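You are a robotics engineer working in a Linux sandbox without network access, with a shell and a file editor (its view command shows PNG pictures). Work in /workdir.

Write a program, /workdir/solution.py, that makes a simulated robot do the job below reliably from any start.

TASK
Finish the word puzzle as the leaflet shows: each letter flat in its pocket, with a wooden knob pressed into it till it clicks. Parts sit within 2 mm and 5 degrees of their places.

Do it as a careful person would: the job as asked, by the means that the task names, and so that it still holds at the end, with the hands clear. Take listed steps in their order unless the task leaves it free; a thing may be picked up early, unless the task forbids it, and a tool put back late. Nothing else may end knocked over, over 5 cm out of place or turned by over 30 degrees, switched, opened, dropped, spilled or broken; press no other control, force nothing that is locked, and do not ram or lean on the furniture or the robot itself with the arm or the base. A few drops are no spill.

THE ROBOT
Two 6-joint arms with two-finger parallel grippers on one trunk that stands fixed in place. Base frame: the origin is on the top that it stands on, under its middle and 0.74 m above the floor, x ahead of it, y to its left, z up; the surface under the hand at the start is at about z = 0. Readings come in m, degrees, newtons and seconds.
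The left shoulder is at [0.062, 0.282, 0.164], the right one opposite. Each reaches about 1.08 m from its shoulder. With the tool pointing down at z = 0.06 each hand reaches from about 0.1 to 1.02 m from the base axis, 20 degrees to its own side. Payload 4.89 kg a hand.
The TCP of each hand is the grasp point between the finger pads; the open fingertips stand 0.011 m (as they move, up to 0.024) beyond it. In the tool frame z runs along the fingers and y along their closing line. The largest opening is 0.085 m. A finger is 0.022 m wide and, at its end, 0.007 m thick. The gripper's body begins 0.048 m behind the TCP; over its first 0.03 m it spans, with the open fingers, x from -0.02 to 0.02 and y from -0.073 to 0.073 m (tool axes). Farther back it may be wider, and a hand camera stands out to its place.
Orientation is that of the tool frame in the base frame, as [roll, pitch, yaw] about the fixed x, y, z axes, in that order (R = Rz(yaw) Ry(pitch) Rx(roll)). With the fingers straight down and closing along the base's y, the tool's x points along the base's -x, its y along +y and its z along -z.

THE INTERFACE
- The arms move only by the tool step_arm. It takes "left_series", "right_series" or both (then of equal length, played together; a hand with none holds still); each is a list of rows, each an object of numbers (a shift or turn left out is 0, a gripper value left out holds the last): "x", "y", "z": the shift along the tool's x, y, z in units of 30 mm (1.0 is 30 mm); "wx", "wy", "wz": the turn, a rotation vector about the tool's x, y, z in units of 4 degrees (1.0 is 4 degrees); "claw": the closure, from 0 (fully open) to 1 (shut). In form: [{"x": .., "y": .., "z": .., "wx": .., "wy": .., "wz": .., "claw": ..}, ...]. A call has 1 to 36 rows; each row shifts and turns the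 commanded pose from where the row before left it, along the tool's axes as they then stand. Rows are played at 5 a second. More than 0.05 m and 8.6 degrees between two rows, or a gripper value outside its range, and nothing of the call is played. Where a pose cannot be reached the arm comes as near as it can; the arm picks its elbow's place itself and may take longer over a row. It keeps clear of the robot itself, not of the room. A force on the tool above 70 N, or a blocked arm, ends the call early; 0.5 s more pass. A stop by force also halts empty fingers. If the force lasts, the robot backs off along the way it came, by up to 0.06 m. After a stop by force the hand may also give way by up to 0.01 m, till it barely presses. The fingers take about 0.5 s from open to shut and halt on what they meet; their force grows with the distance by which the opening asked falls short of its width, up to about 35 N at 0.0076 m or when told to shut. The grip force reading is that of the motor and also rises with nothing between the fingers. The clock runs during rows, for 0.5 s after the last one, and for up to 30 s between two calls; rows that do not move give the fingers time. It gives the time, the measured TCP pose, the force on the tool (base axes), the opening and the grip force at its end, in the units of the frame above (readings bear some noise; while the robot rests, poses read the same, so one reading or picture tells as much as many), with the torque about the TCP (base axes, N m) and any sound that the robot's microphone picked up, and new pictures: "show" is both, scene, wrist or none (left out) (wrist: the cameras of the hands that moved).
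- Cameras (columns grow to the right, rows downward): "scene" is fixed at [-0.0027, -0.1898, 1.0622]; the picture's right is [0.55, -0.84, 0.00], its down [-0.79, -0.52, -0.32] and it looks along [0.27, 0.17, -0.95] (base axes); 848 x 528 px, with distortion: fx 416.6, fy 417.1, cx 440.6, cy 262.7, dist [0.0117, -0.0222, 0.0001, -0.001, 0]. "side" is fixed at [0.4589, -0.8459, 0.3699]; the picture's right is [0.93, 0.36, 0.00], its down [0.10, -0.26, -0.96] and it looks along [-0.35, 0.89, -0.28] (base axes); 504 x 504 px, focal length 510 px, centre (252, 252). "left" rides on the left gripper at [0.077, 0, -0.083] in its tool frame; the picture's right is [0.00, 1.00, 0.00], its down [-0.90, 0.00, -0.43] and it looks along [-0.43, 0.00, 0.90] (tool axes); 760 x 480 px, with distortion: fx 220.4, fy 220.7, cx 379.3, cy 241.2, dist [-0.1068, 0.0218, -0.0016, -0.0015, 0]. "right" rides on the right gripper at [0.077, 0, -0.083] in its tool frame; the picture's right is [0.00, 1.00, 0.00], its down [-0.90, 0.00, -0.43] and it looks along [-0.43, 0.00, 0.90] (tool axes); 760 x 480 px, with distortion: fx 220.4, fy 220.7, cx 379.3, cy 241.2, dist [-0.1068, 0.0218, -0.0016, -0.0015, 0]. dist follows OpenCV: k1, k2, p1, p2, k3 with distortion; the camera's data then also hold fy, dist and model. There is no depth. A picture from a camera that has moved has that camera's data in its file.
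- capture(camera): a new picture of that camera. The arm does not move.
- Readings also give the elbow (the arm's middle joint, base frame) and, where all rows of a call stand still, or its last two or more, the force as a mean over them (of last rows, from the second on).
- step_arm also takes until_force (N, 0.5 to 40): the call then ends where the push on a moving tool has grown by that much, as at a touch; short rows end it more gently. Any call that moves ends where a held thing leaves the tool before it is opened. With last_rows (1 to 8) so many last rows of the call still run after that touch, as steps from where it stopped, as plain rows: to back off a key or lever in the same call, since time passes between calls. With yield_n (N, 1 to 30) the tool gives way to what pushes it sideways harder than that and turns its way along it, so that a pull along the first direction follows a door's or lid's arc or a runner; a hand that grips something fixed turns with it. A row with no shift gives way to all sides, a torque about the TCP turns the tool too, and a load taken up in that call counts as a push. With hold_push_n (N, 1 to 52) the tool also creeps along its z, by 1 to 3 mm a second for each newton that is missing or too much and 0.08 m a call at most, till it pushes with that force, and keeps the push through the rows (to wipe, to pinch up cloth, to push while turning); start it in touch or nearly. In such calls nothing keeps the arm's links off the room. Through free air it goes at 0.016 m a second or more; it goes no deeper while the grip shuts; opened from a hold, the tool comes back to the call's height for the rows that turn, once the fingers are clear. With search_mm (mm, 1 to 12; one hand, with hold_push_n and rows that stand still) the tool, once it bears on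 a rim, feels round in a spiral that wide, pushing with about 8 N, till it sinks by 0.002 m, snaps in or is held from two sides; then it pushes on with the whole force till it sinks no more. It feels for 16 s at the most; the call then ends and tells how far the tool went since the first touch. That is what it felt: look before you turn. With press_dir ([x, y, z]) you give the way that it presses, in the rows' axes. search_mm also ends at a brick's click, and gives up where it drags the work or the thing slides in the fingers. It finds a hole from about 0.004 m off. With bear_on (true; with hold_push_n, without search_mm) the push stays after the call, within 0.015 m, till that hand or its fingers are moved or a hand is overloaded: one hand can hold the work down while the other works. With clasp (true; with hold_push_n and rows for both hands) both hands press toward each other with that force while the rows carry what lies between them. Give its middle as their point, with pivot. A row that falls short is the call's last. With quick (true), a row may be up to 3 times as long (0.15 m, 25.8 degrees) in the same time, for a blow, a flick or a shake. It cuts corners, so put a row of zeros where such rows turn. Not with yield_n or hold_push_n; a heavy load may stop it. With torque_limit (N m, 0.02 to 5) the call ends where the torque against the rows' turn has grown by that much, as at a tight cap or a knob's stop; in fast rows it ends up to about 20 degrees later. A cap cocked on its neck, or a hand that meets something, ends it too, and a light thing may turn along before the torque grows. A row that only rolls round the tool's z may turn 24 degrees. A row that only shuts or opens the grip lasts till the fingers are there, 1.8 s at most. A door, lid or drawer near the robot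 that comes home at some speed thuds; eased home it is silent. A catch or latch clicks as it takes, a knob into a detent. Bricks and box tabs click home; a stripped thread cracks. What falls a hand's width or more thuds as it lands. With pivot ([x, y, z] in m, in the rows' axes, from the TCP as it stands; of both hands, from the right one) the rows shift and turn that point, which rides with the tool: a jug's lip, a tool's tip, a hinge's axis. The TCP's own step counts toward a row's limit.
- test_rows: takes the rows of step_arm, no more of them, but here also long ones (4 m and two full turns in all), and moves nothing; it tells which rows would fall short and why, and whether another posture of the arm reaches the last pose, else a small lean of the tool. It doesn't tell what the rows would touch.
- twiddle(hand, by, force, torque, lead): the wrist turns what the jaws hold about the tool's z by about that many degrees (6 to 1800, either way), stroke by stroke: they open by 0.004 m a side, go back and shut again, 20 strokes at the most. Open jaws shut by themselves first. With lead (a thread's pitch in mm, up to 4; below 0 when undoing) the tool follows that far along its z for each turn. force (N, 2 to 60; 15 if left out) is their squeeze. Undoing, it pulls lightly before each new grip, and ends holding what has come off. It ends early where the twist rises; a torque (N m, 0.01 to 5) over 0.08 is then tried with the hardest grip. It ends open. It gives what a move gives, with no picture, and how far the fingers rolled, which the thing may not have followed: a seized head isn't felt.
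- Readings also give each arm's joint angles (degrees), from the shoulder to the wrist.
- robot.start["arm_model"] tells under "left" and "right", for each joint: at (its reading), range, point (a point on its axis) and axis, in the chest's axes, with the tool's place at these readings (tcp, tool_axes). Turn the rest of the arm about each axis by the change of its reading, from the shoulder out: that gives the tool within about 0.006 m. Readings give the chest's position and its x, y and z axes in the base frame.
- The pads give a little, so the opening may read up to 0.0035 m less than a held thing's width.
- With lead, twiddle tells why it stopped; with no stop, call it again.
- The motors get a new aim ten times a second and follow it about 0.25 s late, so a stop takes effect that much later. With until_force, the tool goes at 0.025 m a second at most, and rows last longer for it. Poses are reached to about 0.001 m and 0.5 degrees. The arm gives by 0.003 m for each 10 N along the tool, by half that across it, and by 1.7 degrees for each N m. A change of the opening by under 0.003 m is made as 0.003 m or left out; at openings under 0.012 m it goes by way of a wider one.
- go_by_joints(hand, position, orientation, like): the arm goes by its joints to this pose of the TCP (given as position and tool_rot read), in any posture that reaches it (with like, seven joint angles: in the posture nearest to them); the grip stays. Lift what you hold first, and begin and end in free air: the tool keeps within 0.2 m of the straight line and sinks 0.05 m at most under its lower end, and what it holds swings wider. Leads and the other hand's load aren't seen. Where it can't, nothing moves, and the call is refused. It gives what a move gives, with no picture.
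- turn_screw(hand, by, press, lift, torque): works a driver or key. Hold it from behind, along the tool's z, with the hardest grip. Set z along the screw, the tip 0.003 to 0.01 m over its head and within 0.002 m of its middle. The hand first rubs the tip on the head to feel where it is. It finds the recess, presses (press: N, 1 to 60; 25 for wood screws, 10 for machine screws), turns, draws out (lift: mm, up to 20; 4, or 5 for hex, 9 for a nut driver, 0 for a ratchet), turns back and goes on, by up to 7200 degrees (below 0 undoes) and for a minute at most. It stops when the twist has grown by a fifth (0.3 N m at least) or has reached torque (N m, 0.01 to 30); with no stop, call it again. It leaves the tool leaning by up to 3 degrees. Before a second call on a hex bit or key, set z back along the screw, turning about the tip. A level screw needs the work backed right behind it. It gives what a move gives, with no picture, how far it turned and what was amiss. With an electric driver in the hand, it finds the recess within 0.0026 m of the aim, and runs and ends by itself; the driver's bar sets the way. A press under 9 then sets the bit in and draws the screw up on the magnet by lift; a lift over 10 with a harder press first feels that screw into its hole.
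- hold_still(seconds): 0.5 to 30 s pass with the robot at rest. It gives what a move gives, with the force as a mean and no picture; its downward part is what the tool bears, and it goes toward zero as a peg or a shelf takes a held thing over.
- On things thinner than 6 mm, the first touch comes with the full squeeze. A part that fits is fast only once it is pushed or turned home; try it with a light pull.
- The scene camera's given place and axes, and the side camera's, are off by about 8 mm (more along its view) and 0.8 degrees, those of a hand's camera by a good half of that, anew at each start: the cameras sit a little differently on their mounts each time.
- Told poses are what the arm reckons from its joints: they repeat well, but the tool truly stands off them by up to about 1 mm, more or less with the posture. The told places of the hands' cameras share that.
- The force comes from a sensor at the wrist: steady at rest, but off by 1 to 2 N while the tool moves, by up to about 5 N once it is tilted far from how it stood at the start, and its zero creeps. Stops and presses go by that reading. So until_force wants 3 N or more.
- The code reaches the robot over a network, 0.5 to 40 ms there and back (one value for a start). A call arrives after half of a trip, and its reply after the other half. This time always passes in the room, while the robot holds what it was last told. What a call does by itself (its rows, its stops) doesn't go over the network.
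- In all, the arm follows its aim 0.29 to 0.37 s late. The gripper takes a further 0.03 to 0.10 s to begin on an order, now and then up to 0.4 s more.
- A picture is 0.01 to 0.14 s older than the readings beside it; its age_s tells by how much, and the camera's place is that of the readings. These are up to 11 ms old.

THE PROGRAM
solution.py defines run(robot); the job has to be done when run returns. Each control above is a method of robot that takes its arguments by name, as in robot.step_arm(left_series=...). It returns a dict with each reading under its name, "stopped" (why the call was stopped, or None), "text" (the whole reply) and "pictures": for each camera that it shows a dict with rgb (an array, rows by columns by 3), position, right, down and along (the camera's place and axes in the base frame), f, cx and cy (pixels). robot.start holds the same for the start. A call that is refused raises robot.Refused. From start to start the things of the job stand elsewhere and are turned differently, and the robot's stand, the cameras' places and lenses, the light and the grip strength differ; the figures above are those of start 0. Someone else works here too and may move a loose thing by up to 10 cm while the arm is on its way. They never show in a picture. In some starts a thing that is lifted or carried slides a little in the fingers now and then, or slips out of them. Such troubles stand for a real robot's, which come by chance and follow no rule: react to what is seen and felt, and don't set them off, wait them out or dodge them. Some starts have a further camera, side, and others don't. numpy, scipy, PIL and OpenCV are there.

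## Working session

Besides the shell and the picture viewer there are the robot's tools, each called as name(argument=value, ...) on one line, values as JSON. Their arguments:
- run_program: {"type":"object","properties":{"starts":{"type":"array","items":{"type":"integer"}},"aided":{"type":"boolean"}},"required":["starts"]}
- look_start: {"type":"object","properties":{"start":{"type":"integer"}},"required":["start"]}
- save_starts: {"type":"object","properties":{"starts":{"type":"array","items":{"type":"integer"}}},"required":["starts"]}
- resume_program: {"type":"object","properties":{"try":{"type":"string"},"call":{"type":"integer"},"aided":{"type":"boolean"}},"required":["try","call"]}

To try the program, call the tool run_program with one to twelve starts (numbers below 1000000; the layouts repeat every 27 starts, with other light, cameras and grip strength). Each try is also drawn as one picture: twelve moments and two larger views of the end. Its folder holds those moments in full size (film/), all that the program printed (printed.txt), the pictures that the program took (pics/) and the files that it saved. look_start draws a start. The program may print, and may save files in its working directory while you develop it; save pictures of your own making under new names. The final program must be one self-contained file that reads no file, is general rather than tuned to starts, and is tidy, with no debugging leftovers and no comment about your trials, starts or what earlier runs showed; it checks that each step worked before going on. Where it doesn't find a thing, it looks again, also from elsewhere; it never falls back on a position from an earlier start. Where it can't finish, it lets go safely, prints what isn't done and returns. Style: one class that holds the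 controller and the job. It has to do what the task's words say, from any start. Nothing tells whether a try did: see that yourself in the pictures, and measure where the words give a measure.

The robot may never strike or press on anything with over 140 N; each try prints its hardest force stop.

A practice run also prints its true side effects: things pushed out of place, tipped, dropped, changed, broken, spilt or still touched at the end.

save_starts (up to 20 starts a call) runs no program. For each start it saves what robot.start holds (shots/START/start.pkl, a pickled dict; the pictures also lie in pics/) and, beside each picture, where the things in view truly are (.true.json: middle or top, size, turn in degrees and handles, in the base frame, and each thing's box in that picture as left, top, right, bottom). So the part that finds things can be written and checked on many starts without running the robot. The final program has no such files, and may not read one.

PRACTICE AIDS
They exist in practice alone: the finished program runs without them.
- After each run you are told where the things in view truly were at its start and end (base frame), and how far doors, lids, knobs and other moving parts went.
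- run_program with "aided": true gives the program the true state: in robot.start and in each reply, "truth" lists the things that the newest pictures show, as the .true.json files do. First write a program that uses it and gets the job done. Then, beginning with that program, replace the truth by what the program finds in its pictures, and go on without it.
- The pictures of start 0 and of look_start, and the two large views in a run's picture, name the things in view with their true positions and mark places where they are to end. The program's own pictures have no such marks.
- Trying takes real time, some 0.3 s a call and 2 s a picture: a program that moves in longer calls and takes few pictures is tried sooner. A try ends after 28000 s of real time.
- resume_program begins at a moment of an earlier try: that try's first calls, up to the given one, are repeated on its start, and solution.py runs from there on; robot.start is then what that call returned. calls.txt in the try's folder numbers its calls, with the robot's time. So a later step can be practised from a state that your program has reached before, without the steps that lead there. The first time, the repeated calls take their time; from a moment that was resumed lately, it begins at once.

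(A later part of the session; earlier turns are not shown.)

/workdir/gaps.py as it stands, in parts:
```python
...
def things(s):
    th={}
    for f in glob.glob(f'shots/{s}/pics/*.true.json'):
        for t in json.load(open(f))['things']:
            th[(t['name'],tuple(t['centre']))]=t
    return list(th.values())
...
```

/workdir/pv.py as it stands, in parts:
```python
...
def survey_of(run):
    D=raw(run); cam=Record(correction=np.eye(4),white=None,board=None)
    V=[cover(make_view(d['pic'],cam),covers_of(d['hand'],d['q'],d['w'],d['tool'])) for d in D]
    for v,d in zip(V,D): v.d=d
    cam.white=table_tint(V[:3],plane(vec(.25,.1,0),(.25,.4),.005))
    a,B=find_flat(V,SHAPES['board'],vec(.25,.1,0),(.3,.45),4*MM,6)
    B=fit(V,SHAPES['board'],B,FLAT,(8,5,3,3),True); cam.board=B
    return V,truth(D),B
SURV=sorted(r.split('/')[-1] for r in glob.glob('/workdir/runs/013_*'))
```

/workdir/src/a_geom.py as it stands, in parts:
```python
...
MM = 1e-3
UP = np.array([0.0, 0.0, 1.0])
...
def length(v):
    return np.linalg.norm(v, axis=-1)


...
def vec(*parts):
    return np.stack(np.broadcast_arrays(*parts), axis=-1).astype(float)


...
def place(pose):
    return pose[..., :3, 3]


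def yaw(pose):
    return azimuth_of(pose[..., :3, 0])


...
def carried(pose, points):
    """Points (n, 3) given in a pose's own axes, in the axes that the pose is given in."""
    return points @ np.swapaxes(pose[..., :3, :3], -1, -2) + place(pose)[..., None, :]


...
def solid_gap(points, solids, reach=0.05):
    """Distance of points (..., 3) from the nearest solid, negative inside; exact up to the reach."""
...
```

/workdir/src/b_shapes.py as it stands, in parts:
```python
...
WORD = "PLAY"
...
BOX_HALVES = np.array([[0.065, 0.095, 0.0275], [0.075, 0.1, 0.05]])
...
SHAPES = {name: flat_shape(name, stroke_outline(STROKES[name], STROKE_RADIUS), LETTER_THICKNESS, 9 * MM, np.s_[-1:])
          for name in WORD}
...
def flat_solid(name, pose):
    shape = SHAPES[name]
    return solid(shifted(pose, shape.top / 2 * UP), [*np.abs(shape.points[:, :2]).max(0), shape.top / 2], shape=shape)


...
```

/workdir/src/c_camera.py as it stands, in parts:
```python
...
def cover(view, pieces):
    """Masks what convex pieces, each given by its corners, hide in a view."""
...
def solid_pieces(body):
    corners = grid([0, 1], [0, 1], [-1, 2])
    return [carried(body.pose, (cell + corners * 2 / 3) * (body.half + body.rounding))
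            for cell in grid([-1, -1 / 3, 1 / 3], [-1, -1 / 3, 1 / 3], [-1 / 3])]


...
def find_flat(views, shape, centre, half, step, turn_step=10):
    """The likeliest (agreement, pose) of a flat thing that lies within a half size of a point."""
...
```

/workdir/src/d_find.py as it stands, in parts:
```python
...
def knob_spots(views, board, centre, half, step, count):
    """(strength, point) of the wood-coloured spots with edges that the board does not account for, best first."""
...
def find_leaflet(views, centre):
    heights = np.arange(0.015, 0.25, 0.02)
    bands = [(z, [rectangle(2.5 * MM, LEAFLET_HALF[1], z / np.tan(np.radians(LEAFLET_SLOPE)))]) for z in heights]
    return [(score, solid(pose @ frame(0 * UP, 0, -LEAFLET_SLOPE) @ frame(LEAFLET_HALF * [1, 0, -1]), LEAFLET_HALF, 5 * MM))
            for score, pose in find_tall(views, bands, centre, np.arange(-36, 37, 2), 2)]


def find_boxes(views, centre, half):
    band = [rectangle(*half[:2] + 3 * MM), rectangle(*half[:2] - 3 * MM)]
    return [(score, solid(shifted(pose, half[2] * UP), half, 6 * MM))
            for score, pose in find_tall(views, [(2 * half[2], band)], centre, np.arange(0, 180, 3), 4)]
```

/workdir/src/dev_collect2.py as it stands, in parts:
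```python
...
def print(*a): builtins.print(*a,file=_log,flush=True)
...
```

```bash
cd /workdir && cat src/d_find.py src/e_motion.py src/dev_collect2.py build.py
```

```text
def hand_pieces(opening):
    """Convex pieces, in the tool's axes, that cover what a hand's camera sees of that hand."""
    half, tip, across = opening / 2, fingertip(opening), [-0.0125, 0.0125]
    pad = grid([-PAD_HALF_WIDTH, PAD_HALF_WIDTH], [half, half + 0.008], [tip, tip - 0.038])
    link = np.r_[grid(across, [half, half + 0.032], [tip - 0.04]), grid([-0.02, 0.02], [0.004, 0.06 + 0.8 * half], [-0.085])]
    body = np.r_[grid([-0.02, 0.02], [-0.025, 0.025], [-0.052]), grid([-0.038, 0.038], [-0.04, 0.04], [-0.08])]
    return [body] + [piece * [1, side, 1] for piece in (pad, link) for side in (-1, 1)]


def knob_middle(pose):
    return place(pose) + 9 * MM * pose[..., :3, 0]


def knob_spots(views, board, centre, half, step, count):
    """(strength, point) of the wood-coloured spots with edges that the board does not account for, best first."""
    def measure(view, pixels):
        like, field = (sample(layer, pixels) for layer in layers(view, "wood"))
        blur = np.maximum(length(points - place(eye_pose(view))) / view.focal[0], step)
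        apart = np.abs(backdrop(view, points, board)) > 2.5 * blur
        edged = ramp(length(saturated_slope(field, step, 30.0)), 0.25, 0.75) * cv2.GaussianBlur(like, (0, 0), 1.0)
        return np.dstack([edged * apart, apart])

    points = plane(centre * [1, 1, 0], half, step)
    points[..., 2] = cv2.GaussianBlur(BOARD_TOP * (outline_gap(SHAPES["base"], carried(inverse(board), points)) < 0),
                                      (0, 0), 4 * MM / step) + 7 * MM
    edged, apart = cv2.split(cv2.GaussianBlur(evidence(views, measure, points), (0, 0), 5.5 * MM / step))
    strength = edged / (apart + 0.2)
    return [(strength[cell], points[cell]) for cell in peaks(strength, 9 * MM / step, 0.06, count)]


def fit_knob(views, shape, solids, spot):
    """(agreement, pose) of a knob at a spot: lying on what is under it, or else propped up or standing."""
    def rated(pose, doubt=0.0):
        afloat = abs(solid_gap(carried(pose, KNOB_POINTS), solids + [TABLE]).min())
        return agreement(views, shape, pose) - doubt - 0.5 * ramp(afloat, 2 * MM, 8 * MM), pose

    def lying(pose, reaches):
        return fit(views, shape, rested(pose, solids), RESTING, reaches)

    guesses = [lying(frame(spot - 7 * MM * heading(angle), angle), (6, 4, 3)) for angle in range(0, 360, 30)]
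    guesses.sort(key=lambda pose: -rated(pose)[0])
    found = [rated(lying(lying(pose @ frame(vec(slide * MM, 0, 0)), (2, 2)), (1.5, 1.5)))
             for pose in guesses[:3] for slide in (-6, -3, 0, 3, 6)]
    found += [rated(fit(views, shape, pose, LOOSE), 0.06) for pose in guesses[:3]]
    floor = spot * [1, 1, 0] + ground(spot[None], solids) * UP
    found += [rated(fit(views, shape, frame(floor + height * UP, 0, dip), LOOSE), 0.1)
              for height, dip in ((5 * MM, -90), (19 * MM, 90))]
    return max(found, key=lambda pair: pair[0])


def same_knob(pose, other):
    return solid_gap(carried(pose, vec([0, 7, 14], 0, 0) * MM), knob_solids(other)).min() < 2 * MM


def find_knobs(views, board, solids, centre, half, step, count):
    """(agreement, pose) of what looks like knobs within a half size of a point, best first."""
    found = [fit_knob(views, knob_shape(board), solids, spot) for _, spot in knob_spots(views, board, centre, half, step, count)]
    knobs = []
    for score, pose in sorted(found, key=lambda pair: -pair[0]):
        if not any(same_knob(pose, other) for _, other in knobs):
            knobs.append((score, pose))
    return knobs


def find_tall(views, bands, centre, angles, count):
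    """(score, pose) of tall things, known by level bands (height, outlines) in which all views show the same edges."""
    step, scores = 4 * MM, 0.0
    for height, loops in bands:
        points = plane(centre + height * UP, (0.55, 0.8), step)
        pixels = [project(view, points) for view in views]
        shown = np.array([sample(view.open, at) for view, at in zip(views, pixels)])
        slopes = shown[..., None] * [saturated_slope(sample(view.light, at), step, 6.0) for view, at in zip(views, pixels)]
        shared = (dot(slopes.sum(0), slopes.sum(0)) - dot(slopes, slopes).sum(0)) / (shown.sum(0) ** 2 - shown.sum(0) + 2)
        stencils = [stencil(loops, angle, step) for angle in angles]
        scores = scores + np.array([cv2.filter2D(np.float32(shared), -1, band / band.sum() / len(bands),
                                                 borderType=cv2.BORDER_CONSTANT) for band in stencils])
    return [(scores[:, i, j].max(), frame(points[i, j] * [1, 1, 0], angles[scores[:, i, j].argmax()]))
            for i, j in peaks(scores.max(0), 0.2 / step, 0.0, count)]


def rectangle(half_x, half_y, x=0.0):
    return vec(x + half_x * np.array([1, -1, -1, 1]), half_y * np.array([1, 1, -1, -1]), 0)


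def find_leaflet(views, centre):
    heights = np.arange(0.015, 0.25, 0.02)
    bands = [(z, [rectangle(2.5 * MM, LEAFLET_HALF[1], z / np.tan(np.radians(LEAFLET_SLOPE)))]) for z in heights]
    return [(score, solid(pose @ frame(0 * UP, 0, -LEAFLET_SLOPE) @ frame(LEAFLET_HALF * [1, 0, -1]), LEAFLET_HALF, 5 * MM))
            for score, pose in find_tall(views, bands, centre, np.arange(-36, 37, 2), 2)]


def find_boxes(views, centre, half):
    band = [rectangle(*half[:2] + 3 * MM), rectangle(*half[:2] - 3 * MM)]
    return [(score, solid(shifted(pose, half[2] * UP), half, 6 * MM))
            for score, pose in find_tall(views, [(2 * half[2], band)], centre, np.arange(0, 180, 3), 4)]


class WordPuzzle:
    """The controller and the job."""

    def __init__(self, robot):
        self.robot = robot
        self.readings = dict(robot.start)
        self.hand = "right"
        self.aim = {hand: self.tool(hand) for hand in MIRROR}
        self.opening = dict.fromkeys(MIRROR, FULL_OPENING)
        self.cameras = {hand: Record(correction=np.eye(4), white=None, board=None) for hand in MIRROR}
        self.load = np.empty((0, 3))
        self.furniture = []
        self.random = np.random.default_rng(0)

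    # ------------------------------------------------------------ readings and plain moves

    def tool(self, hand=None):
        hand = hand or self.hand
        axes = Rotation.from_euler("xyz", self.readings[f"{hand}_tool_rot"], degrees=True).as_matrix()
        return from_axes(np.array(self.readings[f"{hand}_position"]), axes[:, 0], axes[:, 2])

    def joints(self, hand=None):
        return np.delete(self.readings[f"{hand or self.hand}_joint angles"], 2)

    def width(self):
        return self.readings[f"{self.hand}_opening"]

    def send(self, rows, **options):
        reply = self.robot.step_arm(**{f"{self.hand}_series": rows}, **options)
        self.readings.update(reply)
        return reply

    def rows_along(self, path, stride=0.045):
        rows, pose = [], self.aim[self.hand]
        for goal in path:
            twist = to_twist(inverse(pose) @ goal)
            count = int(max(length(twist[:3]) / stride, length(twist[3:]) / 8.2)) + 1
            shift, turn = twist[:3] / count, twist[3:] / count
            for _ in range(count):
                rows.append(dict(zip(("x", "y", "z", "wx", "wy", "wz"), np.r_[shift / 0.03, turn / 4].tolist())))
                shift = Rotation.from_rotvec(-turn, degrees=True).apply(shift)
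            pose = goal
        return rows

    def play(self, path, stride=0.045, **options):
        """Runs the tool through poses; tells whether it came to the last one."""
        rows = self.rows_along(path, stride) + [{}, {}]
        rows[0]["claw"] = 1 - self.opening[self.hand] / FULL_OPENING
        stopped = any(self.send(rows[i:i + 36], **options)["stopped"] for i in range(0, len(rows), 36))
        error = to_twist(inverse(path[-1]) @ self.tool())
        astray = length(error[:3]) / (1.5 * MM) + length(error[3:]) / 2.0
        self.aim[self.hand] = self.tool() if stopped or astray > 1 else path[-1]
        return not stopped and astray < 5

    def settle(self, goal):
        """Takes out what a move left over."""
        for _ in range(3):
            error = to_twist(inverse(goal) @ self.tool())
            if length(error[:3]) < 0.4 * MM and length(error[3:]) < 0.3:
                return
            self.aim[self.hand] = self.tool()
            self.play([goal])

    def set_opening(self, opening):
        self.opening[self.hand] = opening
        self.send([{"claw": 1 - opening / FULL_OPENING}])

    # ------------------------------------------------------------ keeping clear

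    def clearance(self, q, opening, solids, load=np.empty((0, 3))):
        """Room to spare for the working arm in the postures q (n, 6); negative where it comes too near."""
        arm = arm_capsules(self.hand, q, opening)
        other = arm_capsules(OTHER[self.hand], self.joints(OTHER[self.hand]), FULL_OPENING)
        balls = np.linspace(arm.a[:, 4:11], arm.b[:, 4:11], 5, axis=2)
        return np.min([capsule_gap(arm, np.s_[5:], arm, np.s_[:3]) - 0.036,
                       capsule_gap(arm, np.s_[8:], arm, np.s_[3:5]) - 0.02,
                       capsule_gap(arm, np.s_[2:], other, np.s_[:]) - 0.036,
                       capsule_gap(arm, np.s_[4:], MAST, np.s_[:]) - 0.007,
                       (solid_gap(balls, solids) - arm.radius[4:11, None]).min((1, 2)) - 0.006,
                       solid_gap(carried(arm.tool, np.r_[finger_points(opening), load]), solids).min(1) - 1.5 * MM], 0)

    def travel_clearance(self, q, opening=None):
        """The same for moving about, which keeps above all the small things."""
        opening = max(self.opening[self.hand], self.width()) if opening is None else opening
        return self.clearance(q, opening, self.furniture + [TRAVEL_FLOOR], self.load)

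    def route(self, goal):
        """Tool poses of a free way to a posture: straight by the joints, else over the top, else round about."""
        ends = np.array([self.joints(), goal])
        least = min(self.travel_clearance(ends).min(), 0) - MM
        tools = arm_chain(self.hand, ends).tool
        raised = [joints_for(self.hand, shifted(tools, np.maximum(level - place(tools)[:, 2:], 0) * UP))
                  for level in (0.0, 0.09, 0.13, 0.2, 0.3)]
        raised = [np.where(np.isnan(pair), ends, pair) for pair in raised]
        spread = np.array([25.0, 20.0, 25.0, 25.0, 15.0, 50.0])
        detours = (np.insert(pair, 1, pair.mean(0) + self.random.normal(size=6) * spread * (0.3 + i / 200), 0)
                   for i, pair in zip(range(300), itertools.cycle(raised)))
        for way in itertools.chain(raised, detours):
            way = np.vstack([ends[0], np.clip(way, JOINT_LOW, JOINT_HIGH), ends[1]])
            q = np.concatenate(np.linspace(way[:-1], way[1:], 40, axis=1))
            tools = arm_chain(self.hand, q).tool
            turns = Rotation.from_matrix(tools[:, :3, :3])
            rows = np.cumsum(np.r_[0, np.maximum(length(np.diff(place(tools), axis=0)) / 0.042,
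                                                 np.degrees((turns[:-1].inv() * turns[1:]).magnitude()) / 7.8)])
            marks = np.linspace(0, rows[-1], 2 * int(rows[-1]) + 3)
            q = vec(*(np.interp(marks, rows, column) for column in q.T))
            if self.travel_clearance(q).min() >= least:
                return arm_chain(self.hand, q[2::2]).tool
        return None

    def travel(self, goal):
        """Moves through free air to a posture; tells whether it got there."""
        path = self.route(goal)
        return path is not None and self.play(path)

    def rise(self, level=None):
        """Straight up, till the fingers and what they hold are above the small things."""
        aim = self.aim[self.hand]
        lowest = carried(aim, np.r_[finger_points(self.width()), self.load])[:, 2].min()
        lift = (level or TRAVEL_HEIGHT) - lowest
        if lift > MM:
            self.play([shifted(aim, lift * UP)], stride=0.02)

    def park(self):
        if np.abs(self.joints() - PARKED).max() > 5:
            drawn_in = np.r_[min(self.joints()[0], 0.0), DRAWN_IN[1:]]
            if not (self.travel(drawn_in) and self.travel(PARKED)):
                raise RuntimeError(f"the {self.hand} arm cannot get out of the way")

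    def take_turn(self, hand):
        """One arm works while the other is parked behind its shoulder."""
        if hand != self.hand:
            self.park()
            self.hand = hand
            if np.abs(self.joints() - PARKED).max() <= 5:
                self.travel(DRAWN_IN)

    def cheapest(self, tools, cost, opening):
        """The posture of the least cost among tool poses that the arm can take in free air, or None."""
        q = joints_for(self.hand, tools)
        cost = cost + np.abs(q - self.joints()) @ JOINT_COST
        order = np.argsort(cost)[:np.isfinite(cost).sum()]
        for start in range(0, len(order), 100):
            batch = q[order[start:start + 100]]
            free = self.travel_clearance(batch, opening) > MM
            if free.any():
                return batch[free][0]
        return None

    # ------------------------------------------------------------ looking

    def picture(self):
        view = make_view(self.robot.capture(camera=self.hand)["pictures"][self.hand], self.cameras[self.hand])
        pieces = [carried(self.tool(), piece) for piece in hand_pieces(self.width())] + capsule_pieces(MAST, np.s_[:])
        for hand in MIRROR:
            pieces += capsule_pieces(arm_capsules(hand, self.joints(hand), FULL_OPENING), np.s_[:5])
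        return cover(view, pieces)

    def look_at(self, target, height, azimuths=np.arange(0, 360, 15), leans=(0, -20, 20, 40), apart_from=()):
        """A picture of a point from about that high above it, taken away from earlier views; None if none can be."""
        ring, bearing, lift, azimuth, lean = grid([0.03, 0.07, 0.13, 0.2], np.arange(0, 360, 45), [0, 0.035, 0.09],
                                                  azimuths, leans).T
        eyes = target + ring[:, None] * heading(bearing) + (height + lift)[:, None] * UP
        tools = tool_frame(eyes, azimuth, lean) @ frame(-CAMERA)
        sight = (unit(target - eyes)[:, None] @ tools[:, :3, :3])[:, 0]
        above_fingers = np.degrees(np.arctan2(sight[:, 0], sight[:, 2]))
        usable = (np.abs(above_fingers + 5) < 22) & (np.abs(sight[:, 1]) < 0.55)
        for body in (MAST, arm_capsules(OTHER[self.hand], self.joints(OTHER[self.hand]), FULL_OPENING)):
            usable &= (segment_gap(eyes[:, None], target, body.a, body.b) - body.radius).min(1) > 0.02
        for view in apart_from:
            usable &= length(eyes - place(view.told)) > 0.05
        cost = (ring + lift) / 0.03 + np.abs(lean) / 40
        posture = self.cheapest(tools[usable], cost[usable], FULL_OPENING)
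        self.opening[self.hand] = FULL_OPENING
        return self.picture() if posture is not None and self.travel(posture) else None

import pickle,builtins
_log=open('log.txt','w')
def print(*a): builtins.print(*a,file=_log,flush=True)
class Collect(WordPuzzle):
    n=0
    def picture(self):
        o=self.robot.capture(camera=self.hand)
        pickle.dump(dict(pic=o['pictures'][self.hand],tool=self.tool(),w=self.width(),hand=self.hand,tag=self.tag,truth=o['truth'],q=self.joints()),open(f'v_{self.n:03d}.pkl','wb')); self.n+=1
        self.truth=o['truth']
        return make_view(o['pictures'][self.hand],self.cameras[self.hand])
def run(robot):
    c=Collect(robot)
    c.furniture=[solid(frame(np.array([.7,0,0])),[.3,1,.28])]
    for hand in ('right','left'):
        c.hand=hand; c.rise(.33)
        if hand=='right': print(c.travel(DRAWN_IN))
    c.take_turn('right')
    c.tag='survey'
    for x,y,z,az,lean in ((.2,-.17,.41,180,12),(.2,.08,.41,180,12),(.2,.31,.41,180,12),(.3,.31,.44,180,-30),(.33,.08,.46,180,-30),(.3,-.17,.44,180,-30)):
        T=tool_frame(np.array([x,y,z]),az,lean)@frame(-CAMERA); q=joints_for('right',T)
        print(q,c.travel(q)); c.picture()
import sys
parts=sys.argv[1:]
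open('solution.py','w').write(''.join(open(f'src/{p}.py').read() for p in parts))
```

```bash
cd /workdir && cat fake.py pv.py gaps.py ds.py mont.py
```

```text
# kinematic stand-in for the robot, to catch plain errors offline
import pickle,sys,time,numpy as np,os
from gaps import things
class Fake:
    class Refused(Exception): pass
    def __init__(s,n,M):
        s.M=M; s.start=pickle.load(open(f'/workdir/shots/{n}/start.pkl','rb')); s.start['truth']=things(n); s.st=dict(s.start); s.t=0
    def step_arm(s,**k):
        M=s.M
        for h in('left','right'):
            rows=k.get(h+'_series')
            if not rows: continue
            assert len(rows)<=36
            R=M.Rotation.from_euler('xyz',s.st[h+'_tool_rot'],degrees=True).as_matrix(); T=M.from_axes(np.array(s.st[h+'_position']),R[:,0],R[:,2])
            for r in rows:
                tw=np.array([r.get(a,0) for a in('x','y','z','wx','wy','wz')])*[.03,.03,.03,4,4,4]
                assert np.linalg.norm(tw[:3])<=.05 and np.linalg.norm(tw[3:])<=8.6
                T=T@M.from_twist(tw); s.t+=.2
                if 'claw' in r: s.st[h+'_opening']=.0852*(1-r['claw'])
            s.st[h+'_position']=list(T[:3,3]); s.st[h+'_tool_rot']=list(M.Rotation.from_matrix(T[:3,:3]).as_euler('xyz',degrees=True))
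            lo,hi=M.JOINT_LOW.copy(),M.JOINT_HIGH.copy(); M.JOINT_LOW-=3; M.JOINT_HIGH+=3
            s.st[h+'_joint angles']=list(np.insert(M.joints_for(h,T),2,0)); M.JOINT_LOW[:]=lo; M.JOINT_HIGH[:]=hi
        s.t+=.5; s.st['time_s']=round(s.t,1); s.st['stopped']=None
        return dict(s.st)
    def capture(s,camera):
        M=s.M;h=camera
        R=M.Rotation.from_euler('xyz',s.st[h+'_tool_rot'],degrees=True).as_matrix()
        p=dict(s.start['pictures'][h],position=s.st[h+'_position']+R@M.CAMERA,right=R@[0,1,0],down=R@[-.9026,0,-.4305],along=R@[-.4305,0,.9026])
        return dict(pictures={h:p},truth=s.start['truth'])
if __name__=='__main__':
    import solution
    for n in sys.argv[1:]:
        f=Fake(int(n),solution); os.makedirs('/tmp/f',exist_ok=True); os.chdir('/tmp/f'); t=time.time(); solution.run(f); print('cpu',time.time()-t); os.chdir('/workdir')
# perception dev helpers
from ds import *
import importlib,time
from mont import mont
src=''.join(open(f'/workdir/src/{p}.py').read() for p in ('a_geom','b_shapes','c_camera','d_find') if __import__('os').path.exists(f'/workdir/src/{p}.py'))
exec(compile(src,'src','exec'))
np.set_printoptions(precision=2,suppress=True,linewidth=200)
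def covers_of(hand,q,w,tool):
    pieces=[]
    own=arm_capsules(hand,q,w); oth=arm_capsules(OTHER[hand],PARKED,FULL_OPENING)
    for body,some in ((MAST,np.s_[:]),(own,np.s_[:5]),(oth,np.s_[:5])):
        ends=np.linspace(body.a[some],body.b[some],5,axis=1)
        balls=ends[:,:,None]+body.radius[some,None,None,None]*BALL
        pieces+=list(np.concatenate([balls[:,:-1],balls[:,1:]],2).reshape(-1,52,3))
    return pieces+[carried(tool,p) for p in hand_pieces(w)]
def views_of(run):
    D=raw(run); cam=Record(correction=np.eye(4),white=None)
    V=[]
    for d in D:
        v=cover(make_view(d['pic'],cam),covers_of(d['hand'],d['q'],d['w'],d['tool'])); v.d=d; V.append(v)
    cam.white=table_tint(V[:3],plane(vec(.25,.1,0),(.25,.4),.005))
    return V,truth(D)
def draw(v,items,im=None,z=1):
    im=v.d['pic']['rgb'][...,::-1].copy() if im is None else im
    if z!=1: im=cv2.resize(im,None,fx=z,fy=z,interpolation=cv2.INTER_CUBIC)
    for sh,pose in items:
        for u in project(v,contour(sh,pose,place(eye_pose(v)))[0]):
            cv2.circle(im,tuple(np.round((u+.5)*z-.5).astype(int)),0 if z<3 else 1,(255,0,255),-1)
    return im
def crop(v,im,p,r,z=1):
    u,w=((project(v,p)+.5)*z).astype(int); r*=z
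    im=cv2.copyMakeBorder(im,r,r,r,r,0); u=np.clip(u,0,im.shape[1]-2*r); w=np.clip(w,0,im.shape[0]-2*r)
    return im[w:w+2*r,u:u+2*r].copy()
def world(run,V,B):
    import os
    f=f'/tmp/world_{run}.pkl'
    if not os.path.exists(f):
        P={n:find_flat(V[:8],SHAPES[n],vec(.23,.13,0),(.33,.52),3*MM,6)[1] for n in list(WORD)+['block']}
        pickle.dump(P,open(f,'wb'))
    P=pickle.load(open(f,'rb'))
    return [flat_solid(n,B) for n in('board','base','stops')]+[flat_solid(n,p) for n,p in P.items()]
dip=lambda P:-np.degrees(np.arcsin(P[2,0]))
def survey_of(run):
    D=raw(run); cam=Record(correction=np.eye(4),white=None,board=None)
    V=[cover(make_view(d['pic'],cam),covers_of(d['hand'],d['q'],d['w'],d['tool'])) for d in D]
    for v,d in zip(V,D): v.d=d
    cam.white=table_tint(V[:3],plane(vec(.25,.1,0),(.25,.4),.005))
    a,B=find_flat(V,SHAPES['board'],vec(.25,.1,0),(.3,.45),4*MM,6)
    B=fit(V,SHAPES['board'],B,FLAT,(8,5,3,3),True); cam.board=B
    return V,truth(D),B
SURV=sorted(r.split('/')[-1] for r in glob.glob('/workdir/runs/013_*'))
import json,glob,pickle,numpy as np
def things(s):
    th={}
    for f in glob.glob(f'shots/{s}/pics/*.true.json'):
        for t in json.load(open(f))['things']:
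            th[(t['name'],tuple(t['centre']))]=t
    return list(th.values())
if __name__=='__main__':
  for s in range(28):
    T=things(s); d=pickle.load(open(f'shots/{s}/start.pkl','rb'))
    o=[]
    for b in T:
        if 'supply' in b['name'] or b['name']=='leaflet':
            a=np.radians(b['yaw']);R=np.array([[np.cos(a),-np.sin(a)],[np.sin(a),np.cos(a)]])
            g=min((np.linalg.norm(np.maximum(np.abs((np.array(p['centre'][:2])-b['centre'][:2])@R)-np.array(b['size'][:2])/2,0)),p['name'][:3]) for p in T if 'letter' in p['name'] or p['name']=='wooden knob')
            o.append(f"{b['name'][:5]}({b['centre'][0]:.2f},{b['centre'][1]:.2f})h{b['size'][2]*1e3:.0f}:{g[0]*1e3:.0f}{g[1]}")
    print(s,np.round(d['left_position'],2),np.round(d['right_position'],2),d['left_tool_rot'][2],d['right_tool_rot'][2],' '.join(o))
import pickle,glob,numpy as np,cv2
RUNS=sorted(r.split('/')[-1] for r in glob.glob('/workdir/runs/01[12]_*'))
def raw(run): return [pickle.load(open(f,'rb')) for f in sorted(glob.glob(f'/workdir/runs/{run}/v_*.pkl'))]
def truth(D):
    th=[]
    for d in D[::-1]:
        for t in d['truth']:
            if not any(k['name']==t['name'] and (t['name']!='wooden knob' and 'supply' not in t['name'] or np.linalg.norm(np.array(k['centre'])-t['centre'])<.015) for k in th): th.append(t)
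    return th
import cv2,sys,numpy as np
def mont(files,out,cols,w,labels=None):
    ims=[]
    for i,f in enumerate(files):
        im=cv2.imread(f) if isinstance(f,str) else f
        h=int(im.shape[0]*w/im.shape[1]); im=cv2.resize(im,(w,h),interpolation=cv2.INTER_AREA if w<im.shape[1] else cv2.INTER_CUBIC)
        if labels: cv2.putText(im,str(labels[i]),(5,20),0,.6,(0,0,255),2)
        ims.append(im)
    H=max(i.shape[0] for i in ims)
    ims=[cv2.copyMakeBorder(i,0,H-i.shape[0],0,0,0) for i in ims]
    while len(ims)%cols: ims.append(np.zeros_like(ims[0]))
    cv2.imwrite(out,np.vstack([np.hstack(ims[i:i+cols]) for i in range(0,len(ims),cols)]))
if __name__=='__main__':
    mont(sys.argv[4:],sys.argv[1],int(sys.argv[2]),int(sys.argv[3]),[f.split('/')[1][:8]+'/'+f.split('/')[-1][:-4] for f in sys.argv[4:]])
```

View /workdir/start0/pics/000_scene.png

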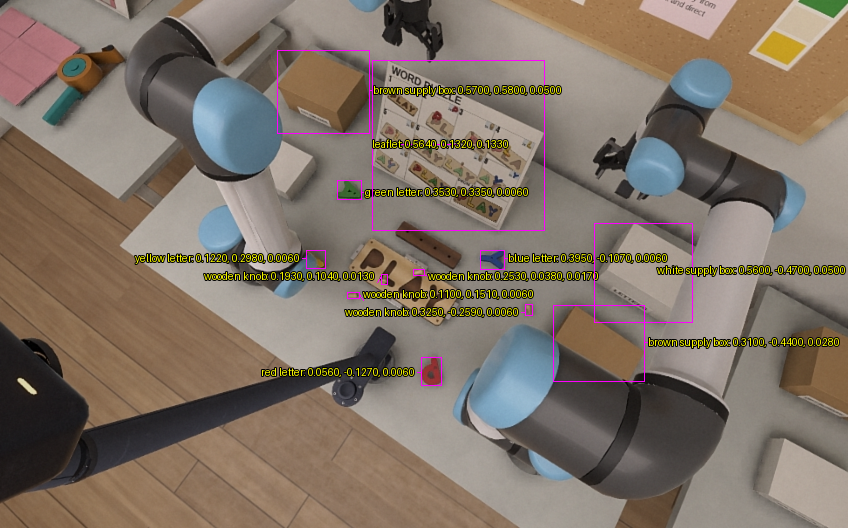

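```bash
cd /workdir && cat > lay.py <<'E'
from gaps import things
import numpy as np
for s in range(27):
    T=things(s); b=[t for t in T if 'board' in t['name']][0]
    o=[f"{s} B({b['centre'][0]*1e3:.0f},{b['centre'][1]*1e3:.0f})"]
    for t in T:
        if 'letter' in t['name']: o.append(f"{dict(red='P',yellow='L',green='A',blue='Y')[t['name'].split()[0]]}({t['centre'][0]*1e3:.0f},{t['centre'][1]*1e3:.0f},{t['yaw']:.0f})")
    for t in T:
        if t['name']=='wooden knob': o.append(f"k({t['centre'][0]*1e3:.0f},{t['centre'][1]*1e3:.0f},{t['centre'][2]*1e3:.0f})")
    print(' '.join(o))
print(things(0)[:3])
E
python lay.py; cat t9.py
```

```text
from pv import *
import sys
for run in SURV[int(sys.argv[1])::2]:
    V,T,B=survey_of(run); L=[t for t in T if t['name']=='leaflet'][0]; t=time.time()
    F=frame(np.array(L['centre'])*[1,1,0],L['yaw']+90)@frame(vec(-.1,0,0),0,-60)@frame(LEAFLET_HALF*[1,0,-1])
    c=place(B)+[.1,0,0]; R=find_leaflet(V,c); e=to_twist(inverse(F)@R[0][1].pose)
    o=f"{run[9:]:>2} {R[0][0]:.2f} {R[1][0]:.2f} {(e[1:3]*1e3).round()} {wrap(yaw(R[0][1].pose)-yaw(F)):.0f}"
    bx=[np.array(k['centre']) for k in T if 'supply' in k['name']]
    for h in BOX_HALVES:
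        o+=' |'+''.join(f" {s:.2f}"+(f"*{d*1e3:.0f}" if (d:=min(length(place(b.pose)-k) for k in bx))<.06 else str((place(b.pose)-place(B))[:2].round(1))) for s,b in find_boxes(V,c,h))
    print(o,f't{time.time()-t:.0f}')Traceback (most recent call last):
  File "/workdir/lay.py", line 4, in <module>
    T=things(s); b=[t for t in T if 'board' in t['name']][0]
                   ~~~~~~~~~~~~~~~~~~~~~~~~~~~~~~~~~~~~~~^^^
IndexError: list index out of range
```

```bash
cd /workdir && python -c "
from gaps import things
for t in things(0): print({k:v for k,v in t.items() if k!='box'})" | cut -c1-220; cat summ.py
```

```text
{'name': 'red letter', 'centre': [0.056, -0.127, 0.006], 'size': [0.045, 0.066, 0.011], 'yaw': 134.0, 'tilt': 0, 'foot_top_z': [0.0, 0.011]}
{'name': 'yellow letter', 'centre': [0.122, 0.298, 0.006], 'size': [0.044, 0.066, 0.011], 'yaw': 174.0, 'tilt': 0, 'foot_top_z': [0.0, 0.011]}
{'name': 'green letter', 'centre': [0.353, 0.335, 0.006], 'size': [0.057, 0.066, 0.011], 'yaw': -172.0, 'tilt': 0, 'foot_top_z': [0.0, 0.011]}
{'name': 'blue letter', 'centre': [0.395, -0.107, 0.006], 'size': [0.052, 0.066, 0.011], 'yaw': -153.0, 'tilt': 0, 'foot_top_z': [0.0, 0.011]}
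{'name': 'wooden knob', 'centre': [0.253, 0.038, 0.017], 'size': [0.015, 0.015, 0.028], 'yaw': 72.0, 'tilt': 83, 'foot_top_z': [0.007, 0.028]}
{'name': 'wooden knob', 'centre': [0.11, 0.151, 0.006], 'size': [0.015, 0.015, 0.028], 'yaw': 54.0, 'tilt': 83, 'foot_top_z': [-0.004, 0.017]}
{'name': 'wooden knob', 'centre': [0.325, -0.259, 0.006], 'size': [0.015, 0.015, 0.028], 'yaw': -73.0, 'tilt': 83, 'foot_top_z': [-0.004, 0.017]}
{'name': 'wooden knob', 'centre': [0.193, 0.104, 0.013], 'size': [0.015, 0.015, 0.028], 'yaw': -26.0, 'tilt': 67, 'foot_top_z': [-0.001, 0.028]}
{'name': 'leaflet', 'centre': [0.564, 0.132, 0.133], 'size': [0.42, 0.193, 0.265], 'yaw': -87.0, 'tilt': 0, 'foot_top_z': [0.0, 0.265]}
{'name': 'white supply box', 'centre': [0.56, -0.47, 0.05], 'size': [0.2, 0.15, 0.1], 'yaw': -92.0, 'tilt': 0, 'foot_top_z': [0.0, 0.1]}
{'name': 'brown supply box', 'centre': [0.57, 0.58, 0.05], 'size': [0.2, 0.15, 0.1], 'yaw': -85.0, 'tilt': 0, 'foot_top_z': [0.0, 0.1]}
{'name': 'brown supply box', 'centre': [0.31, -0.44, 0.028], 'size': [0.19, 0.13, 0.055], 'yaw': -94.0, 'tilt': 0, 'foot_top_z': [0.0, 0.055]}
import json,glob,pickle,sys
for s in range(int(sys.argv[1]),int(sys.argv[2])):
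    th={}
    for f in glob.glob(f'shots/{s}/pics/*.true.json'):
        for t in json.load(open(f))['things']:
            th[(t['name'],tuple(t['centre']))]=t
    d=pickle.load(open(f'shots/{s}/start.pkl','rb'))
    print('==',s,'L',d['left_position'],'R',d['right_position'],'scene',d['pictures']['scene']['position'],round(d['pictures']['scene']['f']),list(d['pictures']), d['arm_model']['left']['point'][0], d['chest position'])
    for k in sorted(th):
        t=th[k]
        if 'supply' in k[0]: continue
        print('   ',t['name'],t['centre'],t['size'],t['yaw'],t['tilt'],{a:b for a,b in t.items() if a not in('name','centre','size','yaw','tilt','box','foot_top_z')} or '')
```

```bash
cd /workdir && cat > lay.py <<'E'
from gaps import things
import numpy as np
for s in range(27):
    T=things(s)
    o=[f"{s}"]
    for t in T:
        if 'letter' in t['name']: o.append(f"{dict(red='P',yellow='L',green='A',blue='Y')[t['name'].split()[0]]}({t['centre'][0]*1e3:.0f},{t['centre'][1]*1e3:.0f},{t['yaw']:.0f})")
    for t in T:
        if t['name']=='wooden knob': o.append(f"k({t['centre'][0]*1e3:.0f},{t['centre'][1]*1e3:.0f},{t['centre'][2]*1e3:.0f})")
    print(' '.join(o))
E
python lay.py; cat t3.py t6.py | head -60
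```

```text
0 P(56,-127,134) L(122,298,174) A(353,335,-172) Y(395,-107,-153) k(253,38,17) k(110,151,6) k(325,-259,6) k(193,104,13)
1 P(113,-2,92) L(456,186,177) A(445,444,171) Y(342,-10,-152) k(230,2,6) k(154,325,6) k(243,166,16) k(271,448,6)
2 P(46,-95,-77) L(83,203,25) A(287,325,72) Y(378,-126,-7) k(103,-118,6) k(365,214,6) k(399,43,6) k(399,141,6)
3 P(257,-151,-160) L(80,91,55) A(277,281,115) Y(363,-173,82) k(405,190,6) k(166,-187,6) k(408,36,6) k(331,214,6)
4 P(259,-113,102) L(196,461,108) A(354,317,-32) Y(462,43,-151) k(453,234,6) k(427,385,6) k(197,-72,6) k(423,76,6)
5 P(146,-111,-101) L(381,225,-93) A(284,407,63) Y(292,-69,-128) k(39,257,6) k(112,314,6) k(199,128,18) k(48,122,6)
6 P(283,-185,97) L(195,411,102) A(302,325,-41) Y(428,-54,76) k(193,52,6) k(222,-144,6) k(208,-68,6) k(371,-49,6)
7 P(367,-44,11) L(371,131,19) A(340,261,49) Y(265,-223,36) k(88,170,6) k(294,-138,6) k(76,-175,6) k(214,129,17)
8 P(308,-64,-98) L(428,408,-86) A(215,396,162) Y(415,31,168) k(158,57,6) k(158,298,6) k(171,219,6) k(387,205,6)
9 P(91,-169,-148) L(164,304,-176) A(385,241,102) Y(426,-157,-46) k(167,101,18) k(317,-248,6) k(326,-184,6) k(344,-270,6)
10 P(118,76,-68) L(287,556,-98) A(479,334,79) Y(440,1,174) k(316,35,6) k(424,170,6) k(172,412,6) k(385,446,6)
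11 P(98,17,162) L(91,290,-153) A(78,177,-80) Y(218,-138,26) k(290,33,6) k(118,283,17) k(305,230,6) k(98,211,6)
12 P(155,-169,-6) L(323,278,123) A(95,295,30) Y(278,-252,49) k(106,45,6) k(300,-2,6) k(304,111,6) k(378,99,6)
13 P(421,3,-97) L(81,294,-51) A(426,121,-20) Y(309,-58,93) k(193,30,18) k(263,-119,6) k(378,294,7) k(148,0,6)
14 P(101,-54,-8) L(191,383,-90) A(321,340,-167) Y(12,132,17) k(367,-65,6) k(159,228,18) k(300,-108,6) k(339,149,6)
15 P(278,-152,-68) L(483,164,-95) A(262,349,24) Y(148,-116,34) k(463,52,6) k(145,264,6) k(196,66,10) k(450,313,6)
16 P(82,95,-93) L(264,405,-69) A(430,439,-178) Y(193,-130,62) k(403,502,6) k(470,285,6) k(176,241,6) k(297,31,6)
17 P(180,-140,111) L(475,264,-147) A(262,400,179) Y(385,-179,119) k(361,-42,6) k(303,75,18) k(380,400,7) k(303,-44,7)
18 P(350,-35,6) L(184,388,90) A(489,337,-91) Y(476,22,-112) k(390,304,6) k(289,82,13) k(422,158,6) k(212,-89,6)
19 P(322,-123,-91) L(302,384,136) A(438,303,7) Y(103,-8,26) k(486,-10,6) k(279,-15,18) k(378,235,7) k(396,-166,6)
20 P(425,-33,99) L(54,281,-3) A(298,308,-164) Y(215,-204,102) k(148,213,6) k(166,-126,6) k(93,83,7) k(373,-160,6)
21 P(111,-140,-153) L(198,352,1) A(276,343,158) Y(256,-114,-1) k(168,136,6) k(238,156,14) k(195,42,6) k(404,244,6)
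22 P(103,-91,-41) L(271,337,-142) A(341,189,171) Y(353,-238,-169) k(103,-81,17) k(391,87,6) k(281,-203,6) k(191,238,6)
23 P(137,-282,-124) L(78,244,-48) A(261,348,-42) Y(306,-164,-137) k(402,256,6) k(69,219,17) k(413,200,6) k(180,-99,6)
24 P(43,-109,-1) L(-7,164,91) A(329,213,-31) Y(262,-147,-81) k(118,-131,6) k(220,216,6) k(156,259,6) k(97,144,6)
25 P(66,-163,154) L(116,262,23) A(203,362,-122) Y(316,-108,51) k(469,-22,6) k(153,119,6) k(195,16,6) k(374,301,6)
26 P(261,-213,-66) L(254,283,95) A(249,385,-125) Y(418,-93,-17) k(396,-221,6) k(119,287,6) k(376,202,6) k(281,-34,14)
from pv import *
C=pickle.load(open('cal.pkl','rb'))
R={n:[] for n in WORD}
for run in RUNS:
    V,T=views_of(run); V[0].camera.correction,B=C[run]; o=run[9:]; t=time.time()
    for n,col in zip(WORD,('red','yellow','green','blue')):
        a,P=find_flat(V[:8],SHAPES[n],vec(.23,.13,0),(.33,.52),3*MM)
        W=[v for v in V if v.d['tag'][0]==col+' letter']
        tr=[k for k in W[-1].d['truth'] if k['name']==col+' letter'][0]
        a2,P2=find_flat(W,SHAPES[n],np.array(tr['centre'])*[1,1,0]+[.01,.01,0],.07,2*MM)
        c=carried(P2,np.array([[{'P':.0149,'L':.01385}.get(n,0),0,0]]))[0]
        o+=f" | {n} {a:.2f} d{length(place(P)-place(P2))*1e3:.1f} {a2:.2f} {((c-tr['centre'])[:2]*1e3).round(1)} {wrap(yaw(P2)-tr['yaw']):.1f}"
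        for v in W:
            e=edges(v,SHAPES[n],P2,1.5*MM); R[n].append(np.c_[carried(inverse(P2),e.points)*1e3,e.normals@P2[:3,:3],e.offset*1e3,e.clear])
    a,P=find_flat(V[:8],SHAPES['block'],vec(.23,.13,0),(.33,.52),3*MM,6); tr=[k for k in T if 'block' in k['name']][0]
    print(o,f"| K {a:.2f} {((place(P)-tr['centre'])[:2]*1e3).round(1)} t{time.time()-t:.1f}")
im=np.full((560,1900,3),255,np.uint8)
for k,n in enumerate(WORD):
    r0=np.concatenate(R[n]); r0=r0[r0[:,7]>.5]
    for top in (0,1):
      r1=r0[(r0[:,2]>5)==top]; print(n,top,np.median(r1[:,6]).round(2),r1[:,6].std().round(2))
      u,inv=np.unique(r1[:,:2].round(2),axis=0,return_inverse=True)
      for i,p in enumerate(u):
        r=r1[inv==i]; q=p+unit(r[:,3:5].mean(0))*np.median(r[:,6])*8
        f=lambda p:(int((p[0]+30+k*70)*6.5),int((43-p[1])*6.5)+top*2)
        cv2.line(im,f(p),f(q),(0,0,255) if top else (255,0,0),1); cv2.circle(im,f(p),1,(0,0,0),-1)
cv2.imwrite('v/a.png',im)
from pv import *
import sys
C=pickle.load(open('cal.pkl','rb'))
for run in RUNS:
    V,T=views_of(run); V[0].camera.correction,B=C[run]; t=time.time()
    tk=[np.array(k['centre']) for k in T if k['name']=='wooden knob']
    near=[c for c in tk if (np.abs(c-place(B))[:2]<(.075,.165)).all()]
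    f=lambda p:(f"*{d*1e3:.0f}" if (d:=min(length((p-c)[:2]) for c in tk))<.013 else '')
    S=knob_spots(V[3:8],B,place(B),(.075,.165),1.2*MM,6)
    K=find_knobs(V[3:8],B,world(run,V,B),place(B),(.075,.165),1.2*MM,4)
    print(run[9:],len(near),' '.join(f"{a:.2f}"+f(p) for a,p in S),'|',' '.join(f"{a:.2f}"+f(knob_middle(P)) for a,P in K),f't{time.time()-t:.1f}')
```

```bash
cd /workdir && cat > t10.py <<'E'
from pv import *
import sys
for run in SURV[int(sys.argv[1])::2]:
    V,T,B=survey_of(run); t=time.time()
    tk=[np.array(k['centre']) for k in T if k['name']=='wooden knob']
    c=place(B)+[.1,0,0]; F=[find_leaflet(V,c)[0][1]]
    for h in BOX_HALVES: F+=[b for s,b in find_boxes(V,c,h) if s>.12 and abs(place(b.pose)-place(B))[1]>.35]
    for v in V: cover(v,[p for b in F for p in solid_pieces(b)])
    S=knob_spots(V,B,place(B)+[.03,0,0],(.3,.45),2*MM,40)
    W=[flat_solid(n,find_flat(V,SHAPES[n],vec(.23,.13,0),(.33,.52),3*MM,6)[1]) for n in list(WORD)+['block']]
    def f(p):
        if min(length((p-c)[:2]) for c in tk)<.015: return '*'
        g=p*[1,1,0]+.004*UP
        for n,s in (('B',[flat_solid('base',B)]),('k',W[4:]),('l',W[:4]),('F',F)):
            if solid_gap(g[None],s)[0]<.008: return n
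        return str((p[:2]*100).round().astype(int))
    print(run[9:],len(F),' '.join(f"{a*100:.0f}"+f(p) for a,p in S[:16]),f't{time.time()-t:.0f}')
E
python t10.py 0 > /tmp/o0 & python t10.py 1; wait; cat /tmp/o0
```

```text
10 5 52* 45* 45* 43* 16k 15k 15k 15k 15k 15k 14k 14k 11k 9l 9l 9l t6
13 4 44* 42* 40* 40* 34[50 57] 32[ 7 36] 22[52 60] 21F 18[53 56] 17k 16k 16k 16k 16k 16k 16k t6
17 5 47* 42* 38* 28* 25B 19[35 20] 17[35  7] 17[40 11] 17[35  9] 17[35  4] 17[35  2] 17[40  6] 17[39  1] 16[40 13] 16[39 20] 16[40 16] t6
21 5 55* 53* 47[39 24] 47* 19[33 16] 18[33 20] 18[34 24] 18[33 13] 17[36 13] 15[38 19] 14[37 16] 14[35 31] 13[38 31] 10l 10B 10l t6
30 5 51* 44* 41* 40* 24[ 10 -38] 20k 19k 18k 17k 17k 17k 16k 16k 16k 15k 12B t6
8 5 53k 50[14  6] 50* 49[14 30] 22[ 9 48] 20k 18[-2 41] 17k 16k 16[-2 40] 16k 16k 16k 16k 16k 15[56 56] t6
1 6 54* 45* 45* 42* 18[35 20] 18[35 16] 17[35 30] 17[35 24] 17[40 24] 17[40 21] 16[39 12] 16[40 18] 15F 15[36 12] 14[40 30] 14[37 31] t6
11 4 52* 48* 44* 42* 34[51 53] 26[ 7 37] 21k 20[54 56] 19k 19[10 48] 19k 18[50 56] 17k 16[54 52] 16k 16k t6
16 5 48* 46* 43* 42* 24[ 9 41] 19k 19k 18k 17k 17k 17k 17k 17k 16k 16k 15[-1 41] t6
20 5 51* 48* 41* 39* 19k 18k 18k 18k 18k 17k 17k 16k 13l 12l 11l 10B t6
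24 5 63* 51* 44* 44* 36F 33F 20B 18[ 3 -2] 18k 18k 18[4 1] 17k 16k 15k 15k 15k t6
4 5 49* 48[41  8] 45* 41* 19k 18k 18k 17k 17k 16k 15k 15k 15k 12k 12l 11l t6
```

```bash
cd /workdir && cat > t11.py <<'E'
from pv import *
import sys
for run in SURV[int(sys.argv[1])::2]:
    V,T,B=survey_of(run); t=time.time(); o=run[9:]
    for n,col in zip(list(WORD)+['block'],('red','yellow','green','blue','block')):
        a,P=find_flat(V,SHAPES[n],place(B)+[.03,0,0],(.3,.45),3*MM,6)
        tr=[k for k in T if col in k['name']]
        c=carried(P,np.array([[{'P':.0149,'L':.01385}.get(n,0),0,0]]))[0]
        o+=f" | {n} {a:.2f} "+(f"{length((c-tr[0]['centre'])[:2])*1e3:.0f}" if tr else '?')
    print(o,(place(P)-place(B)).round(3),yaw(P).round(),(np.array(tr[0]['centre'])-place(B)).round(3) if tr else '')
E
python t11.py 0 > /tmp/o0 & python t11.py 1; wait; cat /tmp/o0
```

```text
10 | P 0.76 1 | L 0.71 1 | A 0.78 2 | Y 0.82 3 | block 0.73 1 [ 0.12  0.   -0.  ] 90.0 [0.12 0.   0.01]
13 | P 0.59 11 | L 0.43 9 | A 0.71 12 | Y 0.65 11 | block 0.65 10 [ 0.12  0.   -0.  ] -90.0 [0.12 0.01 0.01]
17 | P 0.71 10 | L 0.56 14 | A 0.77 11 | Y 0.67 13 | block 0.66 12 [ 0.12 -0.   -0.  ] -90.0 [0.13 0.   0.01]
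21 | P 0.68 13 | L 0.69 12 | A 0.82 13 | Y 0.81 13 | block 0.76 14 [ 0.1   0.11 -0.  ] 82.0 [0.12 0.1  0.01]
30 | P 0.81 2 | L 0.46 1 | A 0.82 1 | Y 0.82 2 | block 0.80 1 [ 0.16  0.   -0.  ] 95.0 [0.16 0.   0.01]
8 | P 0.78 19 | L 0.61 20 | A 0.85 19 | Y 0.68 20 | block 0.74 19 [ 0.15  0.02 -0.  ] -102.0 [0.17 0.02 0.01]
1 | P 0.73 14 | L 0.58 14 | A 0.72 13 | Y 0.70 14 | block 0.64 12 [ 0.12 -0.   -0.  ] 90.0 [ 0.13 -0.    0.01]
11 | P 0.79 4 | L 0.48 3 | A 0.78 4 | Y 0.82 5 | block 0.68 3 [ 0.12 -0.   -0.  ] 90.0 [ 0.12 -0.    0.01]
16 | P 0.58 9 | L 0.62 8 | A 0.76 11 | Y 0.70 9 | block 0.77 10 [ 0.12 -0.   -0.  ] 90.0 [0.13 0.   0.01]
20 | P 0.70 4 | L 0.48 5 | A 0.75 4 | Y 0.71 4 | block 0.65 4 [ 0.12  0.   -0.  ] 90.0 [ 0.12 -0.    0.01]
24 | P 0.60 6 | L 0.38 6 | A 0.80 6 | Y 0.75 6 | block 0.73 6 [ 0.12 -0.   -0.  ] 90.0 [0.12 0.   0.01]
4 | P 0.78 11 | L 0.74 11 | A 0.82 11 | Y 0.70 12 | block 0.71 10 [ 0.12 -0.03 -0.  ] 84.0 [ 0.13 -0.04  0.01]
```

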